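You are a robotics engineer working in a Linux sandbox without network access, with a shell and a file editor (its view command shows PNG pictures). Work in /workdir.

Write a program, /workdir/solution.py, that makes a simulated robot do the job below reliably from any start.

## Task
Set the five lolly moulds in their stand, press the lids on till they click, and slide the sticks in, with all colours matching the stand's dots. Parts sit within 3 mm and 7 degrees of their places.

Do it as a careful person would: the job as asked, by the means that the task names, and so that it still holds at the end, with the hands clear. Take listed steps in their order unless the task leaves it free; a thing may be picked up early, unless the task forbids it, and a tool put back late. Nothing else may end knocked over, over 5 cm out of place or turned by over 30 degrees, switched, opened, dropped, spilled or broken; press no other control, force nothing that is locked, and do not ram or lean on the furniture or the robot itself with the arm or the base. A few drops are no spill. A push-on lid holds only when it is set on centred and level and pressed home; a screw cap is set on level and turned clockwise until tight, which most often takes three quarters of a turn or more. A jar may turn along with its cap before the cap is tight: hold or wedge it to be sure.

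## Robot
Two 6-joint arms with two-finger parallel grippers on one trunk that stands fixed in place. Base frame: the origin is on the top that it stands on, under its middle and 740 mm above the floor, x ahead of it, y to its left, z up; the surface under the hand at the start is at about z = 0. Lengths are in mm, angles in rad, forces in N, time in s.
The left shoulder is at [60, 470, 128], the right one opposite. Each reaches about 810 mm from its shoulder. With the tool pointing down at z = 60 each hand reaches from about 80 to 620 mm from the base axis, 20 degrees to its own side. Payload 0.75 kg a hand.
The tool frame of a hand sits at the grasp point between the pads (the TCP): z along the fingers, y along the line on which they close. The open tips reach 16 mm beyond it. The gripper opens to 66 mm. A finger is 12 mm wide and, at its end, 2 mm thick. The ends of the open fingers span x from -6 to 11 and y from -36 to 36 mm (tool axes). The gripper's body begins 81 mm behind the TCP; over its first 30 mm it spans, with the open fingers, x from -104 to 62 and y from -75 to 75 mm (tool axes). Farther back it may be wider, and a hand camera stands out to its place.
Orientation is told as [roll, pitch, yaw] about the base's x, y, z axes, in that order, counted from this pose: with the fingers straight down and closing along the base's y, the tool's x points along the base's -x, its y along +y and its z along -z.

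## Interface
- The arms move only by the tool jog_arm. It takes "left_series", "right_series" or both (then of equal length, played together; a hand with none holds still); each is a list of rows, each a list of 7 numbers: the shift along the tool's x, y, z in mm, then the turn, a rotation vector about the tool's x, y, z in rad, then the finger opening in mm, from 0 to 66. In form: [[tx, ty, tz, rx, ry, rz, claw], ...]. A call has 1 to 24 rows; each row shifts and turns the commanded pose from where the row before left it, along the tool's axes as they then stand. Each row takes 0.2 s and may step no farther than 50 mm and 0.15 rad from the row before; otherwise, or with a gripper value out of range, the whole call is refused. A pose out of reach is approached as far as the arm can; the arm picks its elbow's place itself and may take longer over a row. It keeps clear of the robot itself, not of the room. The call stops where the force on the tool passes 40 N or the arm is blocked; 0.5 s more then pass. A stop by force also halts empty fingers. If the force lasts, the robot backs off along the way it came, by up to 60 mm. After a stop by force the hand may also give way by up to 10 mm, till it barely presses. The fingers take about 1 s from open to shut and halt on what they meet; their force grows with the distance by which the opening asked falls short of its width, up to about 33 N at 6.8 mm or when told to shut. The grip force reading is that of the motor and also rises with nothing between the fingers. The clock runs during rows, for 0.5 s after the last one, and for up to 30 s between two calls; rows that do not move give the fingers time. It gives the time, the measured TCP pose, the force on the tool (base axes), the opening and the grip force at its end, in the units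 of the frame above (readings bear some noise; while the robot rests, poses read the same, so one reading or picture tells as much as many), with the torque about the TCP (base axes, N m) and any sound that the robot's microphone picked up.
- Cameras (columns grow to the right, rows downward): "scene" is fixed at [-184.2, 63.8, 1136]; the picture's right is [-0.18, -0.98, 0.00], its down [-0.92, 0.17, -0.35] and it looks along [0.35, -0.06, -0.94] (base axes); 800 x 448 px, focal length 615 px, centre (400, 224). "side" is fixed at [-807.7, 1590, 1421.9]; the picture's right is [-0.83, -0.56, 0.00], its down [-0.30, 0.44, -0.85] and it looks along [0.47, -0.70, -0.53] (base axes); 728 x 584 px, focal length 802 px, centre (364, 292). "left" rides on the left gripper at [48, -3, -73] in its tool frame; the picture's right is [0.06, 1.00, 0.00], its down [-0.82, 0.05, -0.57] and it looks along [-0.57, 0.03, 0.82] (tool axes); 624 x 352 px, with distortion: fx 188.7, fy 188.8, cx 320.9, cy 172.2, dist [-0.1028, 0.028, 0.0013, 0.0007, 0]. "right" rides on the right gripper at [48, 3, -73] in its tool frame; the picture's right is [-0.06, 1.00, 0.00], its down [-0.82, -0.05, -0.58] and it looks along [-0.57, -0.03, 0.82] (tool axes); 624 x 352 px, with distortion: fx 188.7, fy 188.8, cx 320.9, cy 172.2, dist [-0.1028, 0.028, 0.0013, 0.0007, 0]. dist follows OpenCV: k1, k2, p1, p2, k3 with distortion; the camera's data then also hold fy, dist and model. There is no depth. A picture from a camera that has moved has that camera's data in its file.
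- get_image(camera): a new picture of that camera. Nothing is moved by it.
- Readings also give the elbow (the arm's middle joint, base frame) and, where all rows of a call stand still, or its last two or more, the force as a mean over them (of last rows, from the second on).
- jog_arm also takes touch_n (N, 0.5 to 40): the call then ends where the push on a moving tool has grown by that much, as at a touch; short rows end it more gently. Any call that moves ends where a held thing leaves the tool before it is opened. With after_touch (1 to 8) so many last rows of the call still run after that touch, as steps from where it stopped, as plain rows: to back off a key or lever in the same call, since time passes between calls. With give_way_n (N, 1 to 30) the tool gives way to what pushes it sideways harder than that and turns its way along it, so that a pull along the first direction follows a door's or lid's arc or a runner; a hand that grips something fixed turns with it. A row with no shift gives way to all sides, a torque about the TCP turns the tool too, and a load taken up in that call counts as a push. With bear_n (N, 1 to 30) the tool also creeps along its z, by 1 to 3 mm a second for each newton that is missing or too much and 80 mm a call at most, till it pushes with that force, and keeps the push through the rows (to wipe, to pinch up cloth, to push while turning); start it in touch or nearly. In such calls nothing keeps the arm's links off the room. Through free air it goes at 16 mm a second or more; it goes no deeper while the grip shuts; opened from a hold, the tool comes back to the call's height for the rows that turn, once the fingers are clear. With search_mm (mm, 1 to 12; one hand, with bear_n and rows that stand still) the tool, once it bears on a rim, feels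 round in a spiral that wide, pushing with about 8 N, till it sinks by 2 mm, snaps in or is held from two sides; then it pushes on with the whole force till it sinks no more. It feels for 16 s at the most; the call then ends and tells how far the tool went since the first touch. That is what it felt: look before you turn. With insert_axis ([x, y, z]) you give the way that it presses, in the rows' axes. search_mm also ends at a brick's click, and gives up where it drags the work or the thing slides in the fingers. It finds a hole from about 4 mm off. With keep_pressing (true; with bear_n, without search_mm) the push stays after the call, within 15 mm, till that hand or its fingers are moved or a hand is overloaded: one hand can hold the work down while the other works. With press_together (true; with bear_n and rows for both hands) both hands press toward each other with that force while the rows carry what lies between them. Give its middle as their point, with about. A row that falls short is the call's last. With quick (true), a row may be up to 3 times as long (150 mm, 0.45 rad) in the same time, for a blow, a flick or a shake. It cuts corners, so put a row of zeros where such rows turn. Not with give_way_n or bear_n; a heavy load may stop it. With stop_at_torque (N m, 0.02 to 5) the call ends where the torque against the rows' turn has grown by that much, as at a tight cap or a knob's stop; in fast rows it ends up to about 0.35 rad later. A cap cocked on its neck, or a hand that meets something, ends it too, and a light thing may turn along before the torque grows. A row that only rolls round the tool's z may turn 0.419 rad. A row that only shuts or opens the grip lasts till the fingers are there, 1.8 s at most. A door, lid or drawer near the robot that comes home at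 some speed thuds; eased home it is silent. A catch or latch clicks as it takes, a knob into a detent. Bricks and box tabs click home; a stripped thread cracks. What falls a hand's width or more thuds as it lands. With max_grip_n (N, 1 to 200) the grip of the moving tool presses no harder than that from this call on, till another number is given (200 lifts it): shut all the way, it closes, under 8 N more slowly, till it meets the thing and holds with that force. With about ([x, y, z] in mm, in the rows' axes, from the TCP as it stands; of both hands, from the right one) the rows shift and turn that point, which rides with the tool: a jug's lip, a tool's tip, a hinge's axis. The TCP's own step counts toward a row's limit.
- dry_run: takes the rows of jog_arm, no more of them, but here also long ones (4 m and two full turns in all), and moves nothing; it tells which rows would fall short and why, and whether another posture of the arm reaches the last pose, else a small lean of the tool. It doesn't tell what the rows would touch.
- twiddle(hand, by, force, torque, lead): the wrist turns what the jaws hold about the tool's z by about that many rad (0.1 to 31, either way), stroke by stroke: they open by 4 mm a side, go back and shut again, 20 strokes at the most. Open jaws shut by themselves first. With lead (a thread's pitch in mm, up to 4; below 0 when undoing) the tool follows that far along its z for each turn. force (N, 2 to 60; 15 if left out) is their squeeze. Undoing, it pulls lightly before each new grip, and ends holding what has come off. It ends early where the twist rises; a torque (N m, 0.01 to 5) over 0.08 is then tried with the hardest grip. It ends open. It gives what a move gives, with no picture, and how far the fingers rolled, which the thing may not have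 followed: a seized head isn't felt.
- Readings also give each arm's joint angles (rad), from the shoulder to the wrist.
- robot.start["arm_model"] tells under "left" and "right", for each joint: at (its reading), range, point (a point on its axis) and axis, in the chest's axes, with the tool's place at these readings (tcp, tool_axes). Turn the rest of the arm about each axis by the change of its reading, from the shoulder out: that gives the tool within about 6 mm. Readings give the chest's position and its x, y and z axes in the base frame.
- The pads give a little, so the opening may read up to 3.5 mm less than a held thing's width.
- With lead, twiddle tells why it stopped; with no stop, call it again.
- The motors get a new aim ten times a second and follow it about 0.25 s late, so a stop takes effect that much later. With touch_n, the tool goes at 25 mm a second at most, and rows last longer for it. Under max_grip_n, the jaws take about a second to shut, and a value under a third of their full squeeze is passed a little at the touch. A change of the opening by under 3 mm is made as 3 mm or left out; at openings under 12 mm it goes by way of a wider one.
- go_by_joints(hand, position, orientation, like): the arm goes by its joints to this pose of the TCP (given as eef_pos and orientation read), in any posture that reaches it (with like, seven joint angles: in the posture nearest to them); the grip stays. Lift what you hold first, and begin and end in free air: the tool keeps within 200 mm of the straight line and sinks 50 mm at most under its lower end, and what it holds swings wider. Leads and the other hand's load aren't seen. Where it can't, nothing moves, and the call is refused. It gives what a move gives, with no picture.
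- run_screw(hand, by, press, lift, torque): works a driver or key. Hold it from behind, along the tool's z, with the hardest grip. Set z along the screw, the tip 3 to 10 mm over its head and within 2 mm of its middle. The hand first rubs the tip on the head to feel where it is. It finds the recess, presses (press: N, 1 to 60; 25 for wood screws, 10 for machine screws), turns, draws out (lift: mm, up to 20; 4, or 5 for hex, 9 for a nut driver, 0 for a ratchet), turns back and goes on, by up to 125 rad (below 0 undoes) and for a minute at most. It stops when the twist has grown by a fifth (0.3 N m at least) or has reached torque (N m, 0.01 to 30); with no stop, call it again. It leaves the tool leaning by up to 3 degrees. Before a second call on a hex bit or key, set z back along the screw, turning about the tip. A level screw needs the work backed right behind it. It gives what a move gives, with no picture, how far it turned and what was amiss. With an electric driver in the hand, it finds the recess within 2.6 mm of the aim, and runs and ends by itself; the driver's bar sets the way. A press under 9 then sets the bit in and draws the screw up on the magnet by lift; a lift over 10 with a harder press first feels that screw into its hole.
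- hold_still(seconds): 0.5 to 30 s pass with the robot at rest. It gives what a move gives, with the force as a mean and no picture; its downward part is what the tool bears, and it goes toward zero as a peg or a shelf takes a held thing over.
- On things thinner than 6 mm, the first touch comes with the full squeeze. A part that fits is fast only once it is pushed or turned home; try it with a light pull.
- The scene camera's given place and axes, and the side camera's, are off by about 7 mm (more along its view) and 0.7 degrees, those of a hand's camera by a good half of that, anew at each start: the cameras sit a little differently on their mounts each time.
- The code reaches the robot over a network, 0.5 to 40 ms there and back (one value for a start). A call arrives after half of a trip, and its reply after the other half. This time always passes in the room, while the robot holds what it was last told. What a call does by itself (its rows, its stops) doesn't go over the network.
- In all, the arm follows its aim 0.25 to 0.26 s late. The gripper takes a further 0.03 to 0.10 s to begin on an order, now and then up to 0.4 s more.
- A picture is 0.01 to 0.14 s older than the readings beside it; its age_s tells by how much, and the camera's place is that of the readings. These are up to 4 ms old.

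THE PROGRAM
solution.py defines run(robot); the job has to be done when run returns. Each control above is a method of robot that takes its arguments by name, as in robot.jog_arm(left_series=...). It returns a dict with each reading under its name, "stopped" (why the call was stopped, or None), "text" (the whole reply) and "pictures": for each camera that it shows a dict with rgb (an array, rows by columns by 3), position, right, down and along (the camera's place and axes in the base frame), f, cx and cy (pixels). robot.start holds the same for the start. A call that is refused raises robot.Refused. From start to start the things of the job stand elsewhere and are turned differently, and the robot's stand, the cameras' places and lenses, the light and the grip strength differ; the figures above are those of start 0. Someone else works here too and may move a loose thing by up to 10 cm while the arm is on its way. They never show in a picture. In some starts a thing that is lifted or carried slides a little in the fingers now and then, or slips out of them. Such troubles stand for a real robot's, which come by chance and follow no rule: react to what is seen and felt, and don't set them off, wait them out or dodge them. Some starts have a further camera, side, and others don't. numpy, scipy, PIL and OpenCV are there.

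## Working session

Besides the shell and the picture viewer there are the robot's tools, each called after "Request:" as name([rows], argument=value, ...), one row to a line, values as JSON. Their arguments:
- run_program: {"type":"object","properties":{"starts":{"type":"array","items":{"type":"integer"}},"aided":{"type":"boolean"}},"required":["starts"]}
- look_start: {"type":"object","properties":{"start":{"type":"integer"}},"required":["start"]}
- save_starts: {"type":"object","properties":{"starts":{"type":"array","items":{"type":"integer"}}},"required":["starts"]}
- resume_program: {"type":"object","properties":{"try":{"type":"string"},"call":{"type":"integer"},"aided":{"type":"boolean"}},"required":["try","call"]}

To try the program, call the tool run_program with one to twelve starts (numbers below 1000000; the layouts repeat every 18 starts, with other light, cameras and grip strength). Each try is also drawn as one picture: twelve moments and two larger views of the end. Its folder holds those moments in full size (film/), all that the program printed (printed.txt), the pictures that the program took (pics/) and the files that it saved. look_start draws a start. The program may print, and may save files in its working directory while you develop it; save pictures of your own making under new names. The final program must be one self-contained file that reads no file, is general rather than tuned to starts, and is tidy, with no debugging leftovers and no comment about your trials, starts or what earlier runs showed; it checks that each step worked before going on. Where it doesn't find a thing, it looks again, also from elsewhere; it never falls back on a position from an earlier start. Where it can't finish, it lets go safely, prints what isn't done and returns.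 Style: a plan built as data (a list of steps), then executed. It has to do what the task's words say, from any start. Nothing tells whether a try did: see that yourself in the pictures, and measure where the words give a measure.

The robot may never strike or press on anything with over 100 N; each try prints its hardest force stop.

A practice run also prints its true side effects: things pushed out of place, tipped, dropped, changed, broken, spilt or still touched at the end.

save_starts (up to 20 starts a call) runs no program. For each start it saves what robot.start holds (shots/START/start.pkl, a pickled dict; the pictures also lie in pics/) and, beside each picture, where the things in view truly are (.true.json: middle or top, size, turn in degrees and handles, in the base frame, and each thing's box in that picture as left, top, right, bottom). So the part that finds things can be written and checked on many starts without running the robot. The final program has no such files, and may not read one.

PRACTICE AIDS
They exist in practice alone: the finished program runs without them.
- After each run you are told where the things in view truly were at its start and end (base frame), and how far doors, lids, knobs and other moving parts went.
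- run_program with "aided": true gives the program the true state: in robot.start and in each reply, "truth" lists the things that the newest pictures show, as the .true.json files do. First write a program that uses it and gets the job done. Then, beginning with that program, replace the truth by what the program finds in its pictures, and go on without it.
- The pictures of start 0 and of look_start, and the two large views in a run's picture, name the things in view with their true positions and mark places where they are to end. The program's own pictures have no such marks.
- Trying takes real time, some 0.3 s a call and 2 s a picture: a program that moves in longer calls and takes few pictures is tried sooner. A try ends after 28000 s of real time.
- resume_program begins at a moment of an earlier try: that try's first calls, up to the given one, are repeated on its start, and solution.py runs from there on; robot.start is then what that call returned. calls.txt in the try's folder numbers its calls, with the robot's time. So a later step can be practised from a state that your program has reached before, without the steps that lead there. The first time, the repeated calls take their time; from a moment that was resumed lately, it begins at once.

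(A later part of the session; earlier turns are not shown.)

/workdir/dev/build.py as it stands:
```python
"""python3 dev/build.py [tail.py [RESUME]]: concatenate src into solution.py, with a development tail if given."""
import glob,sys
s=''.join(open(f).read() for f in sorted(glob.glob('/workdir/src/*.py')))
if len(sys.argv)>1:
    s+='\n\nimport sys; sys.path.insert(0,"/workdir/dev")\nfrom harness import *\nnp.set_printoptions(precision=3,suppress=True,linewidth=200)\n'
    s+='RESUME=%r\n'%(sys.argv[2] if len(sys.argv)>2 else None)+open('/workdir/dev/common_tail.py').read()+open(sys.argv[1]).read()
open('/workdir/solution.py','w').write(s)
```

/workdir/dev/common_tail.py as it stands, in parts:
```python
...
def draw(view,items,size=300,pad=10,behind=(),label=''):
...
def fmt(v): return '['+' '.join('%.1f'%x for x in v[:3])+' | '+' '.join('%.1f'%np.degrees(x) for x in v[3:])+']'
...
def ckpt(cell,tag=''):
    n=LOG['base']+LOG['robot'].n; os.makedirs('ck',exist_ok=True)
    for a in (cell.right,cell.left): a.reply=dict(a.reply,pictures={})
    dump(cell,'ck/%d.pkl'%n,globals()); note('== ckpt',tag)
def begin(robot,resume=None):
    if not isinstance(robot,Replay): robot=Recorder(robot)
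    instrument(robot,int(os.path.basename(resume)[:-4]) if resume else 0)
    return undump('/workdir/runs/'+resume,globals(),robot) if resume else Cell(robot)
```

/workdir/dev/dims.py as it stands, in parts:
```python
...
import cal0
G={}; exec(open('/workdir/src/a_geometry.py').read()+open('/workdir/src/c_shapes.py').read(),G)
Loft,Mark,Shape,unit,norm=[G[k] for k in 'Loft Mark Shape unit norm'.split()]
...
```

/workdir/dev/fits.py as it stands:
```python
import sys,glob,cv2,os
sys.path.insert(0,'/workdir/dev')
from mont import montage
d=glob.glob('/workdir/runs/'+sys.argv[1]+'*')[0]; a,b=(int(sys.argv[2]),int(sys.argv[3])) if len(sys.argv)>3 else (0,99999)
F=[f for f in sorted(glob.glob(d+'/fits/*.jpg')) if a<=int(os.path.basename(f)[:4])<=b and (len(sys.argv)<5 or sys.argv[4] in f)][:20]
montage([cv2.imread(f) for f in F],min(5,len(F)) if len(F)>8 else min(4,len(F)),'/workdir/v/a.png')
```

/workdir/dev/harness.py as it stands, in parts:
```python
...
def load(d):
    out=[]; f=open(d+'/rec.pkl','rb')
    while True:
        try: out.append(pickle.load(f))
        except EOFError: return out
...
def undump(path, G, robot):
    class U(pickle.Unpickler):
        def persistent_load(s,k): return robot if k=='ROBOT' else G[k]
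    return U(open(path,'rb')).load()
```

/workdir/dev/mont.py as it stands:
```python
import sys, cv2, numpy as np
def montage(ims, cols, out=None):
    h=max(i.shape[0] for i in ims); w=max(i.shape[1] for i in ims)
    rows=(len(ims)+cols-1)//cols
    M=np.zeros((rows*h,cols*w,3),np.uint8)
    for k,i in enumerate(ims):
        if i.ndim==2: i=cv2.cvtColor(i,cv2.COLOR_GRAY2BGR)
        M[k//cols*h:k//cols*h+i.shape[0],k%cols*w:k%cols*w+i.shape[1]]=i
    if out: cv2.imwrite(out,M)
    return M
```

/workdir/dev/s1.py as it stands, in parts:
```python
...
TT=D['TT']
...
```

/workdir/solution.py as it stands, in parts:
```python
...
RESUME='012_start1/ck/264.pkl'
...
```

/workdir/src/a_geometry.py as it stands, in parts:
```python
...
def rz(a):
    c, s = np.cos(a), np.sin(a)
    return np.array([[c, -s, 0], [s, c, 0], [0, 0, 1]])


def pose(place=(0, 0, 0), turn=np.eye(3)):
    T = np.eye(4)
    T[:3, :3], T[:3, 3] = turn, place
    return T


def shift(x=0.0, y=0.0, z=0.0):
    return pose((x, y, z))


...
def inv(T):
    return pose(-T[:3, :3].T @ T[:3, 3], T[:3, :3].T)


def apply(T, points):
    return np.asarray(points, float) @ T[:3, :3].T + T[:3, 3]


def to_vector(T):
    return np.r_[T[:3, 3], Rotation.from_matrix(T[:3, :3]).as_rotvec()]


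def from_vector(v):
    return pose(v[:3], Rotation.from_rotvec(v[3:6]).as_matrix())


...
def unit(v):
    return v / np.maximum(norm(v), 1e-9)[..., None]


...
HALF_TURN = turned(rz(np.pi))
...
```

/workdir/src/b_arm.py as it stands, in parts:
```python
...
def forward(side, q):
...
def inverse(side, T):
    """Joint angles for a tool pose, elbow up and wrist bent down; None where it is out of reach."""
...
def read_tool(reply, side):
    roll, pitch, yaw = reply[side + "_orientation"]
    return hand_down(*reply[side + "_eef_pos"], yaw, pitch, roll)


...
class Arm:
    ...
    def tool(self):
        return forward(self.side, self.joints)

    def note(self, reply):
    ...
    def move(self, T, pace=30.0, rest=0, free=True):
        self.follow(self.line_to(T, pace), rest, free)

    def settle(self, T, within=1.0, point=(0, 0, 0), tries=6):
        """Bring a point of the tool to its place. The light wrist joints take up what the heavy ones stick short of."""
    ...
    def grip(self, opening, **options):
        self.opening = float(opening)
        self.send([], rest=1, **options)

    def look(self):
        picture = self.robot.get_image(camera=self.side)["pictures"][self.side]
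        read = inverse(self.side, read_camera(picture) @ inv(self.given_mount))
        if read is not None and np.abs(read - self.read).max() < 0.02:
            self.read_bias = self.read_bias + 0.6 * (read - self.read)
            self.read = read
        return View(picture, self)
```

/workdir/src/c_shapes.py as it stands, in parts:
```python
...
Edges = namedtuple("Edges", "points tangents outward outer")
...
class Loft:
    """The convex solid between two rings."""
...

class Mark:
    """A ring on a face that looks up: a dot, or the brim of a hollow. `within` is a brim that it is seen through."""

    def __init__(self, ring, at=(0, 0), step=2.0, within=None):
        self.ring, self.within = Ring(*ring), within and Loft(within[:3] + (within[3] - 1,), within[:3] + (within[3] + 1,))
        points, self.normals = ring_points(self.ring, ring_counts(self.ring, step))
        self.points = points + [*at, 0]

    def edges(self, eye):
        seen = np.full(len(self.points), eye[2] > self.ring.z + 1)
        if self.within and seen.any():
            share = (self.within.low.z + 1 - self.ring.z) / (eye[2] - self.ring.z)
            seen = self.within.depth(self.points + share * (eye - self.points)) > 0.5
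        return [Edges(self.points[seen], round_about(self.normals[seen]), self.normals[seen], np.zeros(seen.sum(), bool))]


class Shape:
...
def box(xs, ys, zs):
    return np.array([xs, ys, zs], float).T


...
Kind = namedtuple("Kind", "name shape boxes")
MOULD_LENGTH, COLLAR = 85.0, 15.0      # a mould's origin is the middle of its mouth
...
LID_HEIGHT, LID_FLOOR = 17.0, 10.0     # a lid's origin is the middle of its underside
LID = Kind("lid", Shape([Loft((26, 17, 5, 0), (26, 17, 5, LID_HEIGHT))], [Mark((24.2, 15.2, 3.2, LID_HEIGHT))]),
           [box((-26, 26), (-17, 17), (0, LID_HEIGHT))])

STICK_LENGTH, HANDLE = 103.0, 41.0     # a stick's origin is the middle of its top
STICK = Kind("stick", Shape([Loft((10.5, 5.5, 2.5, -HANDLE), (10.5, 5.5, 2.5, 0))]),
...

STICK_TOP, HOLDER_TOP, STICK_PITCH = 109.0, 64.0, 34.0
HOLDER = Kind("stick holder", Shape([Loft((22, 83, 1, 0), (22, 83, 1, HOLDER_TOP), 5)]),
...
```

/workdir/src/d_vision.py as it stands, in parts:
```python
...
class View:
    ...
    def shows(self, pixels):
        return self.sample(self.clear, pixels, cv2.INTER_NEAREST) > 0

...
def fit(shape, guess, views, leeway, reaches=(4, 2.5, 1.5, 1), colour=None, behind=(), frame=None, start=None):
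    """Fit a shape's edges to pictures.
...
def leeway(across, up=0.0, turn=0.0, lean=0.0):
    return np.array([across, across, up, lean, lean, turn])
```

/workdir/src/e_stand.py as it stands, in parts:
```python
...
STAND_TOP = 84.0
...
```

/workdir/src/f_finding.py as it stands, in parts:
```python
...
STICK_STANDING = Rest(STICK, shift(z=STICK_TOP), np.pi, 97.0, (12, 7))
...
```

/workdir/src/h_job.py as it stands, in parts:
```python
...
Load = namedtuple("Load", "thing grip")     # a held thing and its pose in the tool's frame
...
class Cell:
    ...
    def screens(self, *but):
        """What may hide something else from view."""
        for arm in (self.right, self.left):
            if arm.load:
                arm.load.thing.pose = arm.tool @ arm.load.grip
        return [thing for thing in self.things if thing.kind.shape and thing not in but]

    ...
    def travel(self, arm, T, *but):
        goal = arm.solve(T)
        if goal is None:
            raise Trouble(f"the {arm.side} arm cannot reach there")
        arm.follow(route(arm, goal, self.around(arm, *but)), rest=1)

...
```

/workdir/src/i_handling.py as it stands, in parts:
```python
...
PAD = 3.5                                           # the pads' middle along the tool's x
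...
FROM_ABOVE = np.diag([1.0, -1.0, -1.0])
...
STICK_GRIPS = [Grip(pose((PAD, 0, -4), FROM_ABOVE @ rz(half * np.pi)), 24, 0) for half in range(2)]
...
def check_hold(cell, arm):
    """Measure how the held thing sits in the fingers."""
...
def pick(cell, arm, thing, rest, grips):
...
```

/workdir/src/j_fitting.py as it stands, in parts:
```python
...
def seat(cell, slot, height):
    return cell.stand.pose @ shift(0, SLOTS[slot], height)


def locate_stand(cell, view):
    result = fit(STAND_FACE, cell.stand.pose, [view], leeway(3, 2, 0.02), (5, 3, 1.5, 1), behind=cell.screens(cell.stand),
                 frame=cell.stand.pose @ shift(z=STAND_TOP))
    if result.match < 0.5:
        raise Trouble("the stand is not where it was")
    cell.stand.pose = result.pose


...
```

View /workdir/v/a.png

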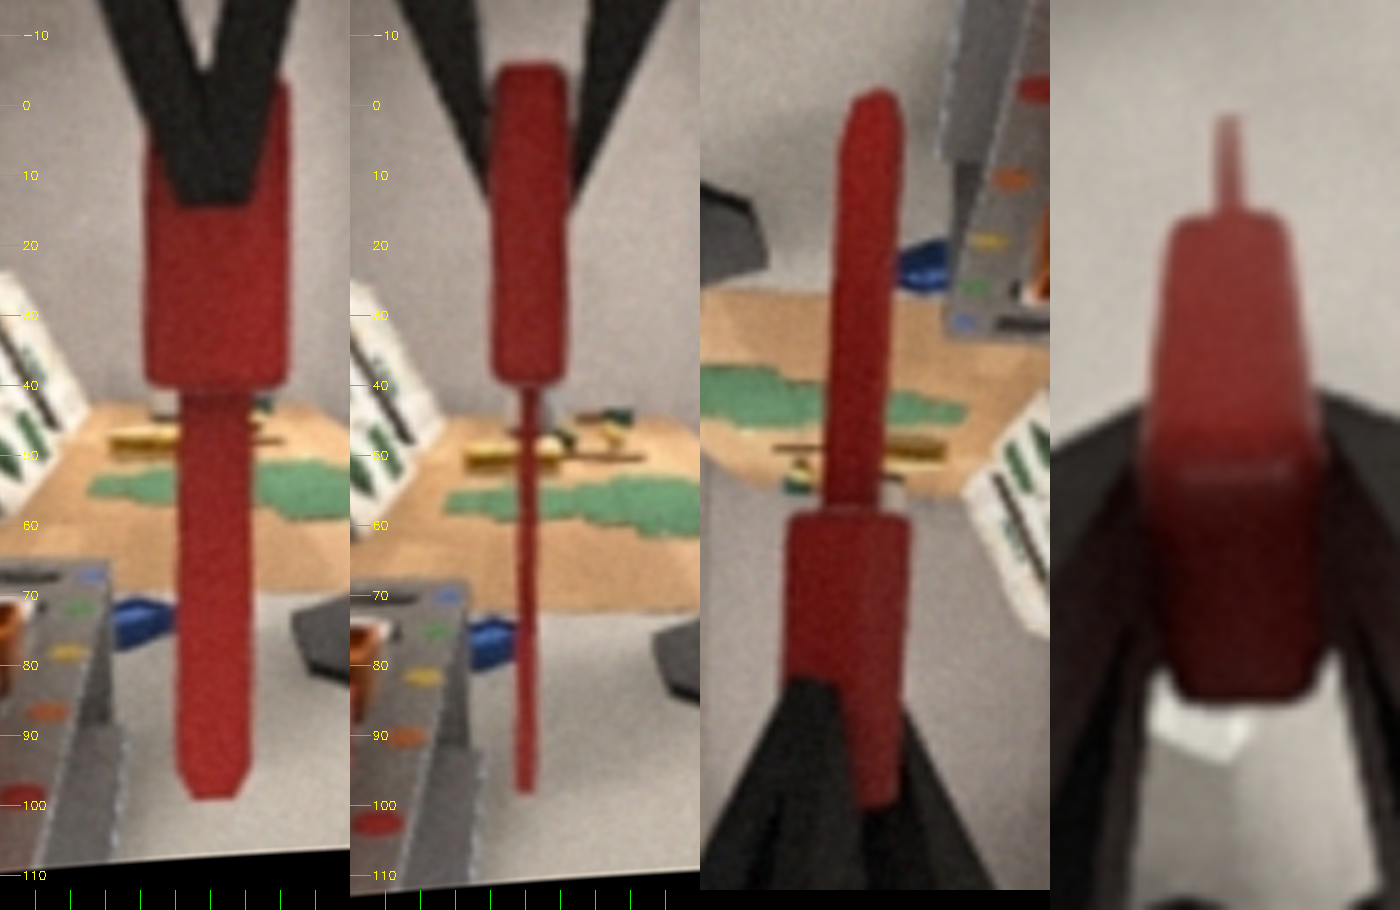

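```bash
cd /workdir && python3 - <<'EOF'
s=open('/workdir/src/c_shapes.py').read()
s=s.replace('''class Mark:''','''class Pebble(Loft):
    """A block with all its edges rounded, so that only its outline shows."""

    def __init__(self, half_x, half_y, radius, low, high):
        super().__init__((half_x, half_y, radius, low), (half_x, half_y, radius, high))
        self.radius = radius
        self.core = Loft(*[(half_x - radius, half_y - radius, 0.2, z) for z in (low + radius, high - radius)], step=1.5)

    def edges(self, eye):
        points, tangents, outward, outer = map(np.concatenate, zip(*self.core.edges(eye)))
        aside = unit(np.cross(tangents, points - eye))
        aside *= np.sign(np.sum(aside * outward, 1))[:, None]
        return [Edges(*(column[outer] for column in (points + self.radius * aside, tangents, aside, outer)))]


class Mark:''')
a=s.index("STICK_LENGTH, HANDLE ="); b=s.index("STICK_TOP, HOLDER_TOP")
s=s[:a]+'''STICK_LENGTH, HANDLE = 103.0, 44.5     # a stick's origin is the middle of its top
STICK = Kind("stick", Shape([Pebble(10.2, 5.2, 2, -HANDLE, 0), Loft((5.2, 1.2, 0.2, 5 - STICK_LENGTH), (5.2, 1.2, 0.2, -HANDLE)),
                             Loft((3.2, 1.2, 0.2, -STICK_LENGTH), (5.2, 1.2, 0.2, 5 - STICK_LENGTH), 1.2)]),
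             [box((-10.5, 10.5), (-5.5, 5.5), (-HANDLE, 0)), box((-5.5, 5.5), (-1.5, 1.5), (-STICK_LENGTH, -HANDLE))])

'''+s[b:]
open('/workdir/src/c_shapes.py','w').write(s)
EOF
cat > dev/s2.py <<'EOF'
__name__='x'; exec(open('/workdir/dev/s1.py').read())
G=pose((5.5,0,-4),FROM_ABOVE); ims=[]
def shape(hx,hy,r,H,bx,by,tx):
    return Shape([Pebble(hx,hy,r,-H,0), Loft((bx, by, 0.2, 5 - STICK_LENGTH), (bx, by, 0.2, -H)),Loft((tx, by, 0.2, -STICK_LENGTH), (bx, by, 0.2, 5 - STICK_LENGTH), 1.2)])
f=lambda v:'['+' '.join('%.1f'%x for x in v[:3])+' | '+' '.join('%.1f'%np.degrees(x) for x in v[3:])+']'
for p in [(10.2,5.2,2,44.5,5.2,1.2,3.2),(10,5,2,44,5,1.2,3),(10.4,5.4,2.5,44.5,5.2,1.2,3.2),(10.4,5.4,1.5,44.5,5.2,1.2,3.2),(10.5,5.5,2,45,5.2,1.2,3.2)]:
  S=shape(*p); print(p)
  for k,v in enumerate(V):
    T=TT[k]; lee=[3,.5,4,.01,.1,.01] if k%2==0 else [3,3,3,.02,.05,.02]
    r=fit(S,T@G,[v],lee,(4,2.5,1.5,1,1),'red',frame=T@shift(3.5,0,8)); g=inv(T)@r.pose
    print('  ',k,'%.2f %d'%(r.match,r.count),apply(g,(0,0,0)).round(1),apply(g,(0,0,-103)).round(1),np.sqrt(np.diag(r.spread))[[0,2,4]]*[1,1,57])
    if len(ims)<6: ims.append(draw(v,[(S,r.pose)],size=450))
montage(ims,3,'v/a.png')
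EOF
python3 dev/s2.py
```

```text
(10.2, 5.2, 2, 44.5, 5.2, 1.2, 3.2)
   0 0.85 103 [ 3.6 -0.1 -1.4] [  4.6  -0.1 101.6] [0.671 0.995 0.658]
   1 0.82 184 [ 5.9  0.9 -4.5] [ 5.4  0.4 98.5] [0.143 0.266 0.148]
   2 0.88 103 [ 5.4 -0.1 -3.7] [ 4.4 -0.2 99.3] [0.625 0.937 0.671]
   3 0.95 176 [ 6.7  0.8 -4.8] [ 7.   0.1 98.2] [1.166 0.207 0.948]
   4 0.83 104 [ 5.  -0.2 -3.3] [ 5.   0.  99.7] [0.646 0.95  0.635]
   5 0.81 191 [ 6.3 -0.5 -5. ] [ 5.7 -0.6 98. ] [0.752 0.194 0.57 ]
(10, 5, 2, 44, 5, 1.2, 3)
   0 0.86 104 [ 5.  -0.1 -3.5] [ 5.2 -0.1 99.5] [0.618 0.929 0.625]
   1 0.80 182 [ 5.9  2.3 -4.3] [ 5.3  0.4 98.7] [0.155 0.301 0.171]
   2 0.90 99 [ 7.6 -0.1 -6.4] [ 3.7 -0.1 96.5] [0.702 1.049 0.959]
   3 0.93 180 [ 5.1  0.9 -4.5] [ 7.3  0.1 98.5] [1.191 0.215 0.958]
   4 0.80 103 [ 6.7 -0.1 -5.5] [ 5.8  0.  97.5] [0.661 0.952 0.572]
   5 0.80 189 [ 5.2  0.6 -4.8] [ 6.  -0.8 98.2] [0.772 0.21  0.58 ]
(10.4, 5.4, 2.5, 44.5, 5.2, 1.2, 3.2)
   0 0.85 101 [ 2.9 -0.1 -0.7] [  4.6  -0.1 102.3] [0.786 1.126 0.703]
   1 0.80 180 [ 5.9 -0.7 -4.2] [ 5.4 -0.3 98.8] [0.148 0.268 0.151]
   2 0.86 100 [ 4.4 -0.2 -2.6] [  4.4  -0.2 100.4] [0.631 0.944 0.687]
   3 0.95 180 [ 6.5  0.9 -4.8] [ 6.9  0.1 98.2] [1.166 0.205 0.959]
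   4 0.83 102 [ 4.1 -0.3 -2.2] [  4.8  -0.  100.8] [0.618 0.922 0.617]
   5 0.81 187 [ 6.3 -0.4 -5. ] [ 5.8 -0.6 98. ] [0.766 0.198 0.581]
(10.4, 5.4, 1.5, 44.5, 5.2, 1.2, 3.2)
   0 0.80 107 [ 1.7 -0.1  1.4] [  4.   -0.1 104.4] [0.73  1.067 0.664]
   1 0.80 186 [ 5.9 -0.8 -4.3] [ 5.5 -0.1 98.7] [0.155 0.27  0.155]
   2 0.88 106 [ 3.5 -0.2 -0.7] [  3.7  -0.2 102.3] [0.663 0.997 0.759]
   3 0.95 183 [ 8.4  0.8 -4.9] [ 6.7  0.1 98.1] [1.142 0.179 0.913]
   4 0.84 107 [ 3.  -0.3 -0.2] [  4.3  -0.  102.8] [0.623 0.942 0.627]
   5 0.75 195 [ 7.1 -0.7 -5. ] [ 5.7 -0.6 98. ] [0.765 0.19  0.567]
(10.5, 5.5, 2, 45, 5.2, 1.2, 3.2)
   0 0.80 104 [ 1.6 -0.2  1.4] [  4.   -0.1 104.4] [0.767 1.12  0.671]
   1 0.80 184 [ 5.9 -1.  -4.7] [ 5.4  0.5 98.3] [0.163 0.265 0.158]
   2 0.87 103 [ 3.2 -0.2 -0.6] [  3.8  -0.2 102.4] [0.656 0.986 0.714]
   3 0.96 182 [ 8.9  0.9 -5.1] [ 6.4  0.1 97.9] [1.163 0.196 0.956]
   4 0.83 104 [ 2.7 -0.3 -0.1] [  4.3  -0.  102.9] [0.655 0.976 0.661]
   5 0.80 191 [ 7.4 -1.1 -5.2] [ 5.3 -0.3 97.7] [0.813 0.211 0.598]
```

View /workdir/v/a.png

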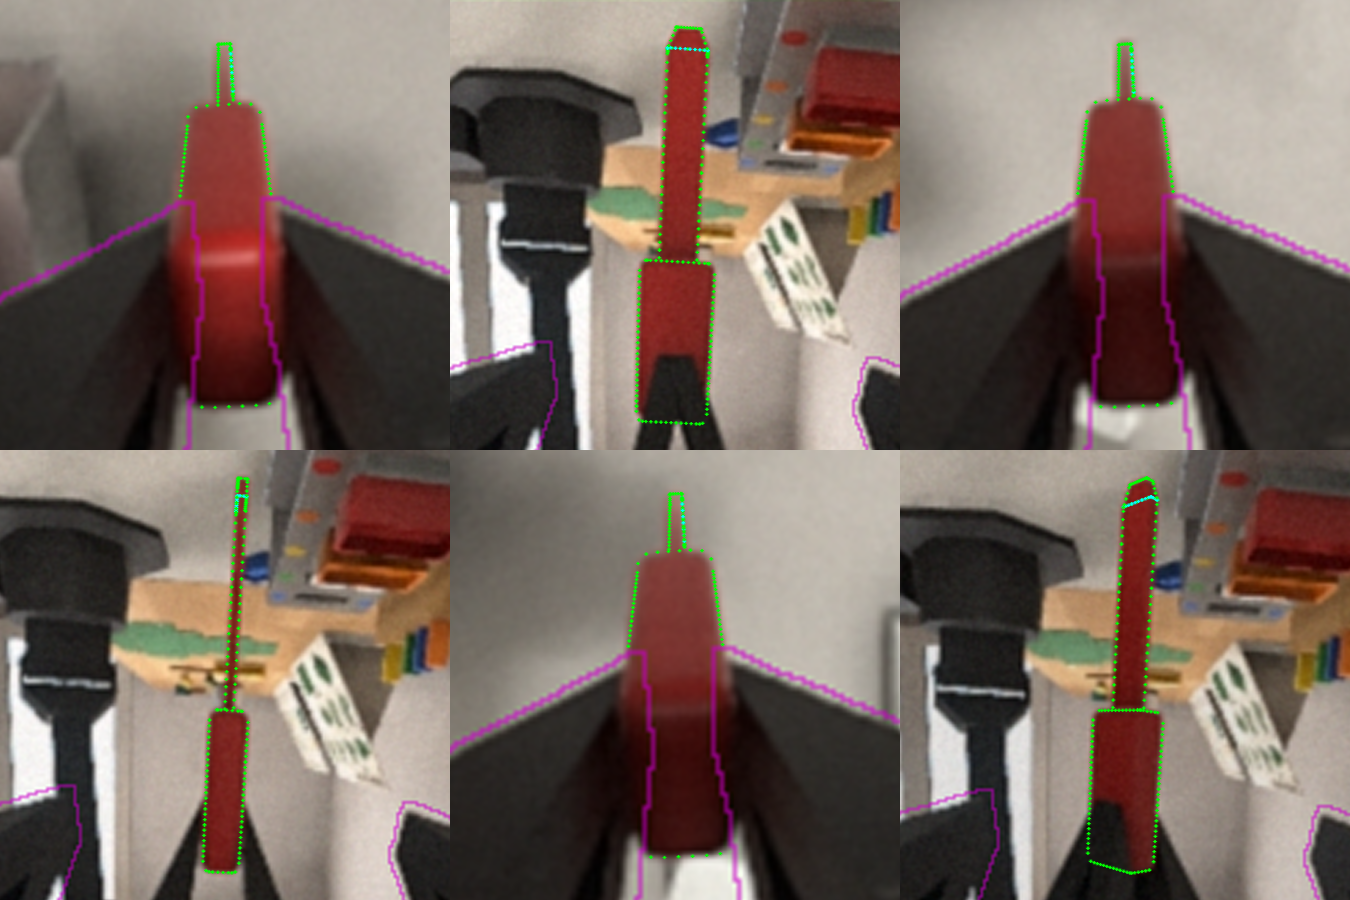

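```bash
cd /workdir && python3 - <<'EOF'
s=open('/workdir/src/c_shapes.py').read()
a=s.index("STICK_LENGTH, HANDLE ="); b=s.index("STICK_TOP, HOLDER_TOP")
s=s[:a]+'''STICK_LENGTH, HANDLE = 103.0, 44.0     # a stick's origin is the middle of its top
STICK = Kind("stick", Shape([Pebble(10.05, 5.05, 2, -HANDLE, 0), Loft((5.1, 1.2, 0.2, 5 - STICK_LENGTH), (5.1, 1.2, 0.2, -HANDLE)),
                             Loft((3.1, 1.2, 0.2, -STICK_LENGTH), (5.1, 1.2, 0.2, 5 - STICK_LENGTH), 1.2)]),
             [box((-10.5, 10.5), (-5.5, 5.5), (-HANDLE, 0)), box((-5.5, 5.5), (-1.5, 1.5), (-STICK_LENGTH, -HANDLE))])

'''+s[b:]
open('/workdir/src/c_shapes.py','w').write(s)
EOF
cat > dev/tail_a.py <<'EOF'
def run(robot):
    cell=begin(robot,RESUME); arm=cell.right
    globals()['SQUEEZE']=200
    for slot in (0,1):
        st=[t for t in cell.things if t.kind is STICK and t.colour==cell.colours[slot]][0]
        if slot: 
            pick(cell,arm,st,STICK_STANDING,STICK_GRIPS)
            if arm.load.grip[0,0]<0: arm.load=Load(st,arm.load.grip@HALF_TURN)
        else: arm.load=Load(st,pose((5.5,0,-4),FROM_ABOVE))
        lid=cell.placed['lid',slot]; lid.pose=seat(cell,slot,94)
        tool_at=lambda h: lid.pose@shift(z=LID_FLOOR+STICK_LENGTH+h)@HALF_TURN@inv(arm.load.grip)
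        cell.travel(arm,tool_at(25)@shift(x=-45))
        view=check_hold(cell,arm); locate_stand(cell,view)
        r=fit(LID.shape,lid.pose,[view],leeway(1,.7,0.02,0.005),colour=lid.colour,behind=cell.screens(lid)); lid.pose=r.pose
        arm.move(tool_at(15),pace=20)
        arm.move(tool_at(4),pace=10); arm.settle(tool_at(4),0.7,apply(arm.load.grip,(0,0,-103)))
        view=arm.look()
        r=fit(LID.shape,lid.pose,[view],leeway(1,.7,0.02,0.005),colour=lid.colour,behind=cell.screens(lid)); lid.pose=r.pose
        for h in (0,-3,-6,-10,-15,-25,-35,-45,-52,-56,-59,-62,-65,-68):
            arm.move(tool_at(h),pace=10,rest=2,free=False)
            note(h,fmt(to_vector(inv(tool_at(0))@arm.tool)),arm.reply['right_mean force'],arm.width)
        locate_stand(cell,check_hold(cell,arm))
        arm.move(tool_at(-60),free=False)
        arm.grip(24); st.pose=arm.tool@arm.load.grip; arm.load=None
        arm.move(arm.tool@shift(z=-40),pace=15,rest=1)
        view=arm.look(); locate_stand(cell,view)
        r=fit(STICK.shape,st.pose,[view],leeway(2,3,0.05,0.03),colour=st.colour,behind=cell.screens(st)); st.pose=r.pose
        cell.placed['stick',slot]=st; ckpt(cell,'stick in')
EOF
python3 dev/build.py dev/tail_a.py 012_start1/ck/264.pkl
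```

```text
(no output)
```

Request:
resume_program(try="012_start1", call=264)

```text
start 1: the program crashed; ended at 377 s after 26 calls; force stops 0; side effects: lolly stick0 is still touched; picture: runs/014_start1/film.png
truly, at the start (base frame, mm): lolly mould middle [113.0, -11.0, 12.0], turned 102.0 degrees; lolly stick middle [442.0, -525.0, 58.0], turned -92.0 degrees; lolly mould middle [301.0, -6.0, 12.0], turned 97.0 degrees; lolly stick middle [445.0, -423.0, 58.0], turned -92.0 degrees; lolly mould middle [416.0, 24.0, 12.0], turned 110.0 degrees; lolly stick middle [441.0, -559.0, 58.0], turned -92.0 degrees; lolly mould middle [242.0, 122.0, 12.0], turned 54.0 degrees; lolly stick middle [443.0, -491.0, 58.0], turned -92.0 degrees; lolly mould middle [356.0, 138.0, 12.0], turned 116.0 degrees; lolly stick middle [444.0, -457.0, 58.0], turned -92.0 degrees; mould lid middle [184.0, -184.0, 9.0], turned -67.0 degrees; mould lid middle [411.0, -301.0, 9.0], turned 139.0 degrees; mould lid middle [428.0, -150.0, 9.0], turned -109.0 degrees; mould lid middle [363.0, -496.0, 9.0], turned 137.0 degrees; mould lid middle [262.0, -496.0, 9.0], turned 142.0 degrees; ice block middle [420.0, 560.0, 44.0], turned -90.0 degrees
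truly, at the end (base frame, mm): lolly mould middle [305.0, -164.0, 57.0], turned -89.0 degrees; lolly stick middle [306.0, -114.0, 97.0], turned -90.0 degrees; lolly mould middle [306.0, -214.0, 57.0], turned -90.0 degrees; lolly stick middle [445.0, -424.0, 58.0], turned -92.0 degrees; lolly mould middle [306.0, -114.0, 57.0], turned -90.0 degrees; lolly stick middle [440.0, -560.0, 58.0], turned -92.0 degrees; lolly mould middle [242.0, 122.0, 12.0], turned 54.0 degrees; lolly stick middle [442.0, -492.0, 58.0], turned -92.0 degrees; lolly mould middle [356.0, 138.0, 12.0], turned 116.0 degrees; lolly stick middle [444.0, -458.0, 58.0], turned -92.0 degrees; mould lid middle [306.0, -114.0, 103.0], turned 90.0 degrees; mould lid middle [305.0, -164.0, 103.0], turned 91.0 degrees; mould lid middle [428.0, -150.0, 9.0], turned -109.0 degrees; mould lid middle [363.0, -496.0, 9.0], turned 137.0 degrees; mould lid middle [262.0, -496.0, 9.0], turned 142.0 degrees; lolly stand middle [305.0, -215.0, 42.0], turned -90.0 degrees
Traceback (most recent call last):
  File "solution.py", line 1305, in run
    locate_stand(cell,check_hold(cell,arm))
                      ~~~~~~~~~~^^^^^^^^^^
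  File "solution.py", line 1142, in check_hold
    raise Trouble(f"the {thing} is not seen in the fingers")
<run_path>.Trouble: the red stick is not seen in the fingers
```

```bash
cd /workdir && cat runs/014_start1/log.txt | cut -c1-170; python3 dev/fits.py 014_start1
```

```text
266 fit check_hold red m 0.99 n 103 [0.8 -0.1 -1.2 | 0.1 -0.8 -0.2] at [ 344.8 -115.3  232. ]
266 fit locate_stand None m 0.99 n 349 [-0.2 -0.1 0.2 | 0.0 0.0 0.0] at [ 299.6 -215.2   -0.5]
266 fit run red m 0.63 n 160 [-0.3 0.4 -0.1 | -0.0 -0.0 -0.2] at [ 299.4 -114.6   93.3]
274 settle right 6 [-2.1 0.0 2.3 | -0.1 -0.2 -0.0]
275 fit run red m 0.63 n 156 [0.1 0.1 -0.1 | -0.0 0.0 0.2] at [ 299.5 -114.5   93.1]
276 0 [0.4 0.7 -2.3 | -0.3 0.0 0.3] [6.04, 6.86, 2.39] 9.9
277 -3 [-0.3 -0.1 0.5 | 0.1 -0.3 0.2] [0.86, 1.17, 3.23] 9.9
278 -6 [-0.4 1.0 3.0 | -0.1 0.0 0.1] [-0.07, 1.19, 2.83] 9.9
279 -10 [-0.5 0.1 8.0 | -0.2 0.1 0.1] [3.92, 6.23, 1.65] 9.9
280 -15 [-1.0 0.2 13.6 | 0.2 -0.1 -0.1] [1.0, 0.55, 1.88] 9.9
281 -25 [0.2 1.0 23.7 | -0.1 0.0 -0.1] [1.9, 1.86, 2.95] 9.9
282 -35 [-1.0 0.2 32.8 | -0.1 0.0 -0.2] [0.07, 1.08, 2.86] 9.9
283 -45 [-1.4 0.5 42.8 | 0.1 0.0 0.2] [0.13, 0.8, 3.02] 9.9
284 -52 [-1.4 0.6 50.5 | -0.2 -0.1 0.1] [0.01, 1.74, 2.72] 9.9
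285 -56 [-1.3 0.4 53.9 | -0.2 -0.1 0.2] [0.14, 1.06, 2.86] 9.9
286 -59 [-1.4 0.1 56.0 | -0.3 -0.1 0.2] [-0.56, 1.22, 5.41] 9.9
287 -62 [-1.4 0.2 56.0 | -0.3 -0.2 0.1] [0.81, 0.6, 10.54] 9.9
288 -65 [-1.3 0.4 56.1 | -0.5 -0.3 0.0] [0.69, 0.14, 13.96] 9.9
289 -68 [-1.2 0.5 56.2 | -0.8 -0.4 0.1] [-0.24, -0.91, 15.96] 9.9
290 fit check_hold red m 0.30 n 99 [0.3 0.1 -0.5 | -0.2 -0.7 0.0] at [ 299.4 -114.   150.3]
```

View /workdir/v/a.png

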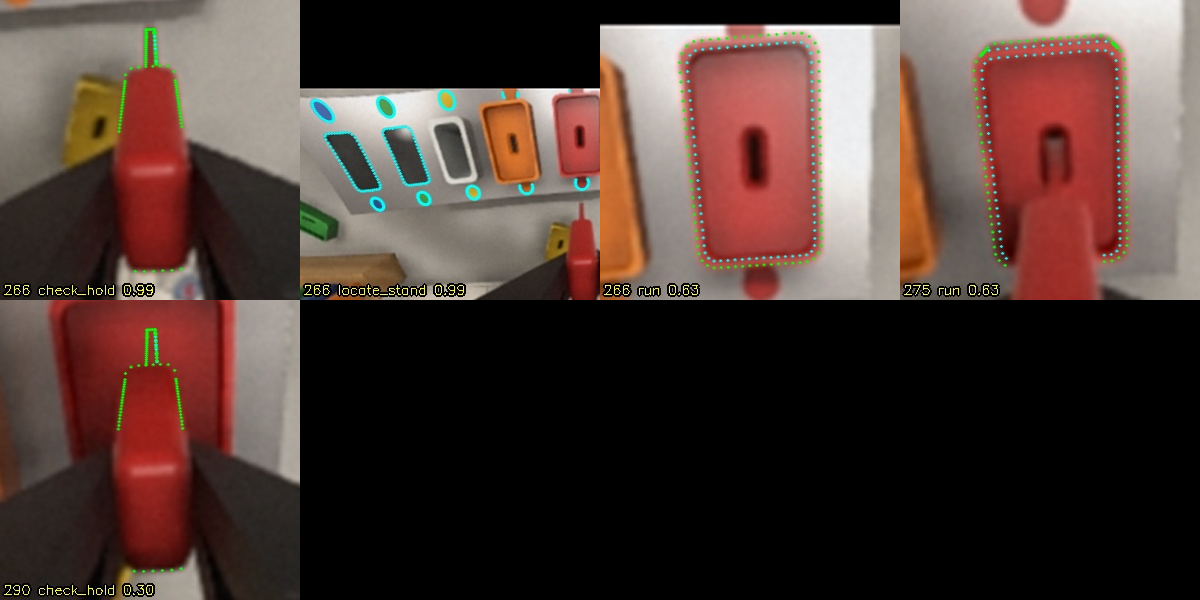

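```bash
cd /workdir && cat > dev/j1.py <<'EOF'
exec(open('/workdir/dev/core.py').read())
from harness import *
def show(d,base,ck,a,b):
    L=load(d); cell=undump(ck,globals(),None); arm=cell.right; aim=arm.aim.copy(); last=arm.read-arm.read_bias
    for n,(m,k,r) in enumerate(L):
        if m=='jog_arm' and 'right_series' in k:
            T=forward('right',aim)
            for row in k['right_series']: T=T@from_vector(np.array(row[:6]))
            new=inverse('right',T); q=inverse('right',read_tool(r,'right'))
            if a<=base+n<=b: print(base+n,len(k['right_series']),'daim',((new-aim)*1e3).round(1),'dq',((q-last)*1e3).round(1),'lead',((new-q)*1e3).round(1))
            aim=new; last=q
np.set_printoptions(formatter=dict(float=lambda x:'%6.1f'%x))
show('runs/014_start1',264,'runs/012_start1/ck/264.pkl',267,286)
show('runs/010_start1',174,'runs/009_start1/ck/174.pkl',186,196)
show('runs/010_start1',174,'runs/009_start1/ck/174.pkl',220,231)
EOF
python3 dev/j1.py
```

```text
267 3 daim [  88.1 -129.6  216.5   13.7  -93.9   92.7] dq [  81.8 -112.6  207.5   12.0  -97.8   81.7] lead [   2.8  -31.1   -1.1    5.2    0.3    5.7]
268 2 daim [ -15.7   23.8   31.9    1.2  -31.1  -13.4] dq [  -4.5    0.4   32.5    3.7  -32.8   -3.7] lead [  -8.5   -7.7   -1.6    2.8    2.1   -4.0]
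269 1 daim [   0.0    0.0   -0.0  -10.9    6.2   14.2] dq [  -2.0    2.6    2.7   -6.7    4.6    3.9] lead [  -6.4  -10.4   -4.4   -1.4    3.6    6.2]
270 1 daim [  -0.0    0.0  -23.9   13.0    0.0  -14.9] dq [  -0.9    3.5  -18.9    7.6    6.1   -7.8] lead [  -5.5  -13.8   -9.4    4.0   -2.4   -0.9]
271 1 daim [   0.0   -0.0   23.1    0.0   -5.4   14.3] dq [  -0.4    0.2    7.4    3.3   -5.4    4.6] lead [  -5.1  -14.0    6.3    0.8   -2.4    8.8]
272 1 daim [   0.0    0.0   -0.0   -9.9    8.9  -13.0] dq [  -0.2   -0.2    5.9   -5.8    1.3   -0.3] lead [  -4.9  -13.8    0.4   -3.3    5.2   -3.9]
273 1 daim [   0.0    0.0   -0.0   10.3   -8.7   -1.3] dq [  -0.3   -0.7    3.7    5.3   -1.9   -2.3] lead [  -4.6  -13.1   -3.3    1.7   -1.6   -3.0]
274 1 daim [  11.7    0.0   -0.0  -12.1   -4.5   14.4] dq [   0.4   -1.1    1.2   -8.6  -10.7    0.3] lead [   6.7  -12.0   -4.5   -1.8    4.7   11.1]
276 3 daim [   2.4  -22.7    7.8    9.6   -4.3   -1.1] dq [   2.5   -4.2    3.7    6.0   -1.6    4.5] lead [   6.6  -30.6   -0.4    1.8    1.9    5.6]
277 3 daim [   0.0   22.1    9.8   -8.0   -9.9  -12.1] dq [   1.7    0.9    8.2   -8.9   -6.6   -0.3] lead [   4.9   -9.4    1.2    2.7   -1.4   -6.2]
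278 3 daim [ -12.0    0.3    9.6    8.0   -9.9   -0.1] dq [  -1.4    4.5    1.8    6.2   -4.6   -3.5] lead [  -5.7  -13.7    9.1    4.5   -6.6   -2.9]
279 3 daim [   0.0  -21.5   12.6    0.0  -13.1   -0.2] dq [  -2.9   -3.0   21.1    3.4  -19.4   -3.2] lead [  -2.8  -32.2    0.6    1.1   -0.3    0.1]
280 3 daim [  12.0   22.9   15.4   -8.0  -16.3   -0.2] dq [   3.2    4.4   12.3   -8.1  -13.6    0.4] lead [   6.0  -13.7    3.7    1.2   -3.0   -0.5]
281 4 daim [   0.0    2.6   29.7    8.0  -32.3   -0.4] dq [   1.1    0.2   33.4    5.3  -36.2    0.5] lead [   4.9  -11.3   -0.0    3.9    0.9   -1.3]
282 4 daim [ -12.0    3.7   28.2   -8.0  -31.9   -0.4] dq [  -2.8    3.8   24.9   -0.5  -27.9   -5.0] lead [  -4.3  -11.5    3.2   -3.6   -3.1    3.3]
283 4 daim [   0.0    4.7   26.8    0.0  -31.5   11.6] dq [   0.4    6.9   23.6   -1.2  -28.8    6.3] lead [  -4.7  -13.6    6.4   -2.4   -5.8    8.6]
284 3 daim [   0.0    3.9   17.9    0.0  -21.8  -12.3] dq [  -0.2    0.6   25.2    1.2  -31.0   -2.7] lead [  -4.5  -10.3   -0.8   -3.5    3.4   -1.0]
285 3 daim [   0.0    2.5    9.9    0.0  -12.4   -0.2] dq [   0.1    1.5    9.3   -0.0  -10.8    2.0] lead [  -4.5   -9.3   -0.2   -3.5    1.8   -3.1]
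286 3 daim [   0.0    1.9    7.3    0.0   -9.3   -0.1] dq [  -0.9   -0.6    8.1    1.2   -9.1   -1.2] lead [  -3.6   -6.7   -0.9   -4.6    1.7   -2.0]
186 2 daim [  -5.6    4.7   41.1   19.4  -56.5  -17.5] dq [  -5.5    6.1   34.5   14.1  -48.3   -8.7] lead [  -7.2  -10.1    5.6    5.6   -8.7   -7.4]
188 1 daim [  15.1   -0.0    2.9  -11.2   -2.5   15.8] dq [   0.2   -0.1   10.2    0.6  -14.5   -0.1] lead [   7.8  -10.0   -1.8   -6.2    3.3    8.5]
189 1 daim [   4.3    0.0  -24.0   -4.9   14.5    6.7] dq [   5.3    1.2  -11.5   -9.4   20.0    9.8] lead [   6.8  -11.2  -14.2   -1.7   -2.1    5.4]
190 1 daim [  -0.0    0.0   20.4    9.3   -9.4  -12.8] dq [   1.4   -0.8    3.4    5.1  -10.0    1.1] lead [   5.4  -10.4    2.8    2.4   -1.5   -8.5]
191 1 daim [   0.0   -0.0   -0.0  -12.5    8.2    0.0] dq [   0.1   -0.7   10.2   -7.4   -2.3   -3.9] lead [   5.2   -9.7   -7.4   -2.7    9.1   -4.5]
192 1 daim [  -0.0    0.0  -24.7    9.3    4.2   14.2] dq [  -0.2    1.0  -16.5    4.5   12.5    4.6] lead [   5.5  -10.6  -15.7    2.1    0.8    5.0]
193 1 daim [   0.0    0.0   23.0   -9.4  -10.2  -13.2] dq [  -0.0    0.6    6.4   -7.1   -9.2   -3.3] lead [   5.5  -11.2    1.0   -0.2   -0.2   -4.9]
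194 3 daim [ -13.9    0.9   10.2   15.9  -11.9   -2.2] dq [  -4.6    1.6    5.9   16.4   -7.7   -4.8] lead [  -3.8  -12.0    5.3   -0.7   -4.4   -2.3]
195 3 daim [  12.0    1.7    4.3   -8.0   -6.1   12.0] dq [   1.3    2.2    5.7   -9.3   -5.4    4.7] lead [   6.9  -12.4    4.0    0.5   -5.1    5.0]
196 3 daim [   0.0    1.8    4.3    8.0   -6.0  -12.0] dq [   0.3   -0.9    6.9    2.9  -10.2   -1.5] lead [   6.6   -9.8    1.4    5.6   -1.0   -5.6]
220 3 daim [  -0.2   19.4   44.8   11.6  -64.5  -14.2] dq [   1.7   19.6   42.6    7.4  -61.7   -3.9] lead [   4.5   -8.0    1.8    1.3   -2.0   -2.6]
221 1 daim [   0.0    0.0    0.0  -12.2    0.0   15.4] dq [   1.2    0.8    0.0   -8.9    0.3    3.0] lead [   3.3   -8.8    1.7   -2.1   -2.3    9.8]
223 1 daim [  -0.0   -0.0    0.0   12.1   -0.0   -0.0] dq [  -0.3   -1.2    3.1    8.0   -3.5    5.2] lead [   3.6   -7.6   -1.4    2.0    1.2    4.6]
224 1 daim [   0.0    0.0    0.0  -10.7   -2.5  -15.6] dq [  -1.0    3.9   -0.7   -5.3    1.8   -6.3] lead [   4.7  -11.4   -0.6   -3.4   -3.1   -4.6]
225 1 daim [   0.0   -0.0    0.0   11.0   -2.5    0.0] dq [   0.5    0.9   -0.5    6.2   -4.7   -3.5] lead [   4.2  -12.3   -0.1    1.4   -1.0   -1.1]
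226 1 daim [   0.0  -23.1    0.0  -10.8    8.6   15.0] dq [   0.2   -5.6    1.1   -6.2    8.9    9.1] lead [   4.0  -29.9   -1.1   -3.3   -1.3    4.8]
227 1 daim [   0.0   -0.0    0.0    9.5  -11.1  -15.2] dq [  -0.3   -2.8    0.0    7.4   -9.6  -10.7] lead [   4.4  -27.1   -1.1   -1.2   -2.8    0.3]
228 1 daim [  -0.0   25.4   -0.0  -11.0    7.7   15.7] dq [   0.7    4.5    1.9   -7.6   -0.4    8.1] lead [   3.7   -6.1   -3.0   -4.6    5.4    7.8]
229 3 daim [ -12.4    3.0    5.3   11.4  -12.8  -14.9] dq [  -3.3    6.8   -1.0    7.2   -3.1   -5.6] lead [  -5.4  -10.0    3.3   -0.4   -4.3   -1.5]
230 3 daim [  12.0  -19.9    4.1   -8.0   -6.2   12.0] dq [   1.6   -2.5   10.3   -8.3  -12.4    6.3] lead [   5.0  -27.3   -2.9   -0.2    1.9    4.2]
231 3 daim [   0.0   24.2    4.1    8.0   -6.2  -12.0] dq [   2.9    0.5    6.3    1.9   -9.3   -1.7] lead [   2.2   -3.6   -5.2    5.9    4.9   -6.1]
```

```bash
cd /workdir && cat > dev/tail_a.py <<'EOF'
def run(robot):
    cell=begin(robot,RESUME); arm=cell.right; cell.right.heard=cell.left.heard=''
    slot=0; lid=arm.load.thing; S=seat(cell,slot,STAND_TOP+COLLAR)@HALF_TURN
    arm.grip(0,max_grip_n=200)
    check_hold(cell,arm)
    for dx,dy,a in [(0,1.5,0),(0,2.5,0),(0,-3.5,0),(1.5,0,0),(-2.5,0,0),(3.5,0,0),(0,0,0.07),(0,0,0)]:
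        tool_at=lambda h: S@pose((dx,dy,h),rz(a))@inv(arm.load.grip)
        arm.move(tool_at(5),pace=10); arm.settle(tool_at(4),0.8,arm.load.grip[:3,3],tries=3)
        r=[]
        for h in (0,-3,-6):
            arm.move(tool_at(h),pace=10,rest=2,free=False); r.append(fmt(to_vector(inv(S)@arm.tool@arm.load.grip)))
        note(dx,dy,a,*r,arm.reply['right_mean force'])
        arm.move(tool_at(8),pace=10,rest=1,free=False)
    check_hold(cell,arm)
    arm.move(tool_at(-6),pace=5,rest=2,free=False)
    arm.grip(42); lid.pose=arm.tool@arm.load.grip; arm.load=None
    arm.move(arm.tool@shift(z=-30),pace=15,rest=1)
    arm.grip(13)
    view=arm.look(); r=fit(LID.shape,seat(cell,slot,95),[view],leeway(2,3,0.05,0.03),colour=lid.colour,behind=cell.screens(lid))
    tool_at=lambda h: S@shift(z=-5+10+h)@inv(pose((PAD,0,16),FROM_ABOVE))
    arm.move(tool_at(10)); arm.settle(tool_at(10),1.2)
    for h in (2,-2,-6,-10,-14,-18,-22,-26,-30):
        arm.move(tool_at(h),pace=10,rest=2,free=False); note(h,fmt(to_vector(inv(tool_at(0))@arm.tool)),arm.reply['right_mean force'],arm.width)
    arm.move(tool_at(40),free=False,rest=1)
    view=arm.look(); r=fit(LID.shape,seat(cell,slot,95),[view],leeway(2,3,0.05,0.03),colour=lid.colour,behind=cell.screens(lid))
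EOF
python3 dev/build.py dev/tail_a.py 010_start1/ck/193.pkl
```

```text
(no output)
```

Request:
resume_program(try="010_start1", call=193)

```text
start 1: the program crashed; ended at 351 s after 71 calls; force stops 1, the hardest at 46 N; side effects: lolly lid0 is still touched; picture: runs/015_start1/film.png
truly, at the start (base frame, mm): lolly mould middle [113.0, -11.0, 12.0], turned 102.0 degrees; lolly stick middle [442.0, -525.0, 58.0], turned -92.0 degrees; lolly mould middle [301.0, -6.0, 12.0], turned 97.0 degrees; lolly stick middle [445.0, -423.0, 58.0], turned -92.0 degrees; lolly mould middle [416.0, 24.0, 12.0], turned 110.0 degrees; lolly stick middle [441.0, -559.0, 58.0], turned -92.0 degrees; lolly mould middle [242.0, 122.0, 12.0], turned 54.0 degrees; lolly stick middle [443.0, -491.0, 58.0], turned -92.0 degrees; lolly mould middle [356.0, 138.0, 12.0], turned 116.0 degrees; lolly stick middle [444.0, -457.0, 58.0], turned -92.0 degrees; mould lid middle [184.0, -184.0, 9.0], turned -67.0 degrees; mould lid middle [411.0, -301.0, 9.0], turned 139.0 degrees; mould lid middle [428.0, -150.0, 9.0], turned -109.0 degrees; mould lid middle [363.0, -496.0, 9.0], turned 137.0 degrees; mould lid middle [262.0, -496.0, 9.0], turned 142.0 degrees; ice block middle [420.0, 560.0, 44.0], turned -90.0 degrees
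truly, at the end (base frame, mm): lolly mould middle [306.0, -165.0, 57.0], turned -90.0 degrees; lolly stick middle [442.0, -525.0, 58.0], turned -92.0 degrees; lolly mould middle [306.0, -214.0, 57.0], turned -90.0 degrees; lolly stick middle [445.0, -423.0, 58.0], turned -92.0 degrees; lolly mould middle [306.0, -114.0, 57.0], turned -90.0 degrees; lolly stick middle [441.0, -559.0, 58.0], turned -92.0 degrees; lolly mould middle [242.0, 122.0, 12.0], turned 54.0 degrees; lolly stick middle [443.0, -491.0, 58.0], turned -92.0 degrees; lolly mould middle [356.0, 138.0, 12.0], turned 116.0 degrees; lolly stick middle [444.0, -457.0, 58.0], turned -92.0 degrees; mould lid middle [306.0, -114.0, 103.0], turned 90.0 degrees; mould lid middle [411.0, -301.0, 9.0], turned 139.0 degrees; mould lid middle [428.0, -150.0, 9.0], turned -109.0 degrees; mould lid middle [363.0, -496.0, 9.0], turned 137.0 degrees; mould lid middle [262.0, -496.0, 9.0], turned 142.0 degrees; lolly stand middle [305.0, -215.0, 42.0], turned -90.0 degrees
Traceback (most recent call last):
  File "solution.py", line 1306, in run
    arm.move(tool_at(h),pace=10,rest=2,free=False); note(h,fmt(to_vector(inv(tool_at(0))@arm.tool)),arm.reply['right_mean force'],arm.width)
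    ~~~~~~~~^^^^^^^^^^^^^^^^^^^^^^^^^^^^^^^^^^^^^^
  File "solution.py", line 262, in move
    self.follow(self.line_to(T, pace), rest, free)
    ~~~~~~~~~~~^^^^^^^^^^^^^^^^^^^^^^^^^^^^^^^^^^^
  File "solution.py", line 246, in follow
    raise Trouble(f"the {self.side} arm was stopped: {stopped}")
<run_path>.Trouble: the right arm was stopped: stopped in row 6 (right hand): the force on the tool passed its limit at 46 N (the readings are from after the stop); the commanded pose is now the measured one
```

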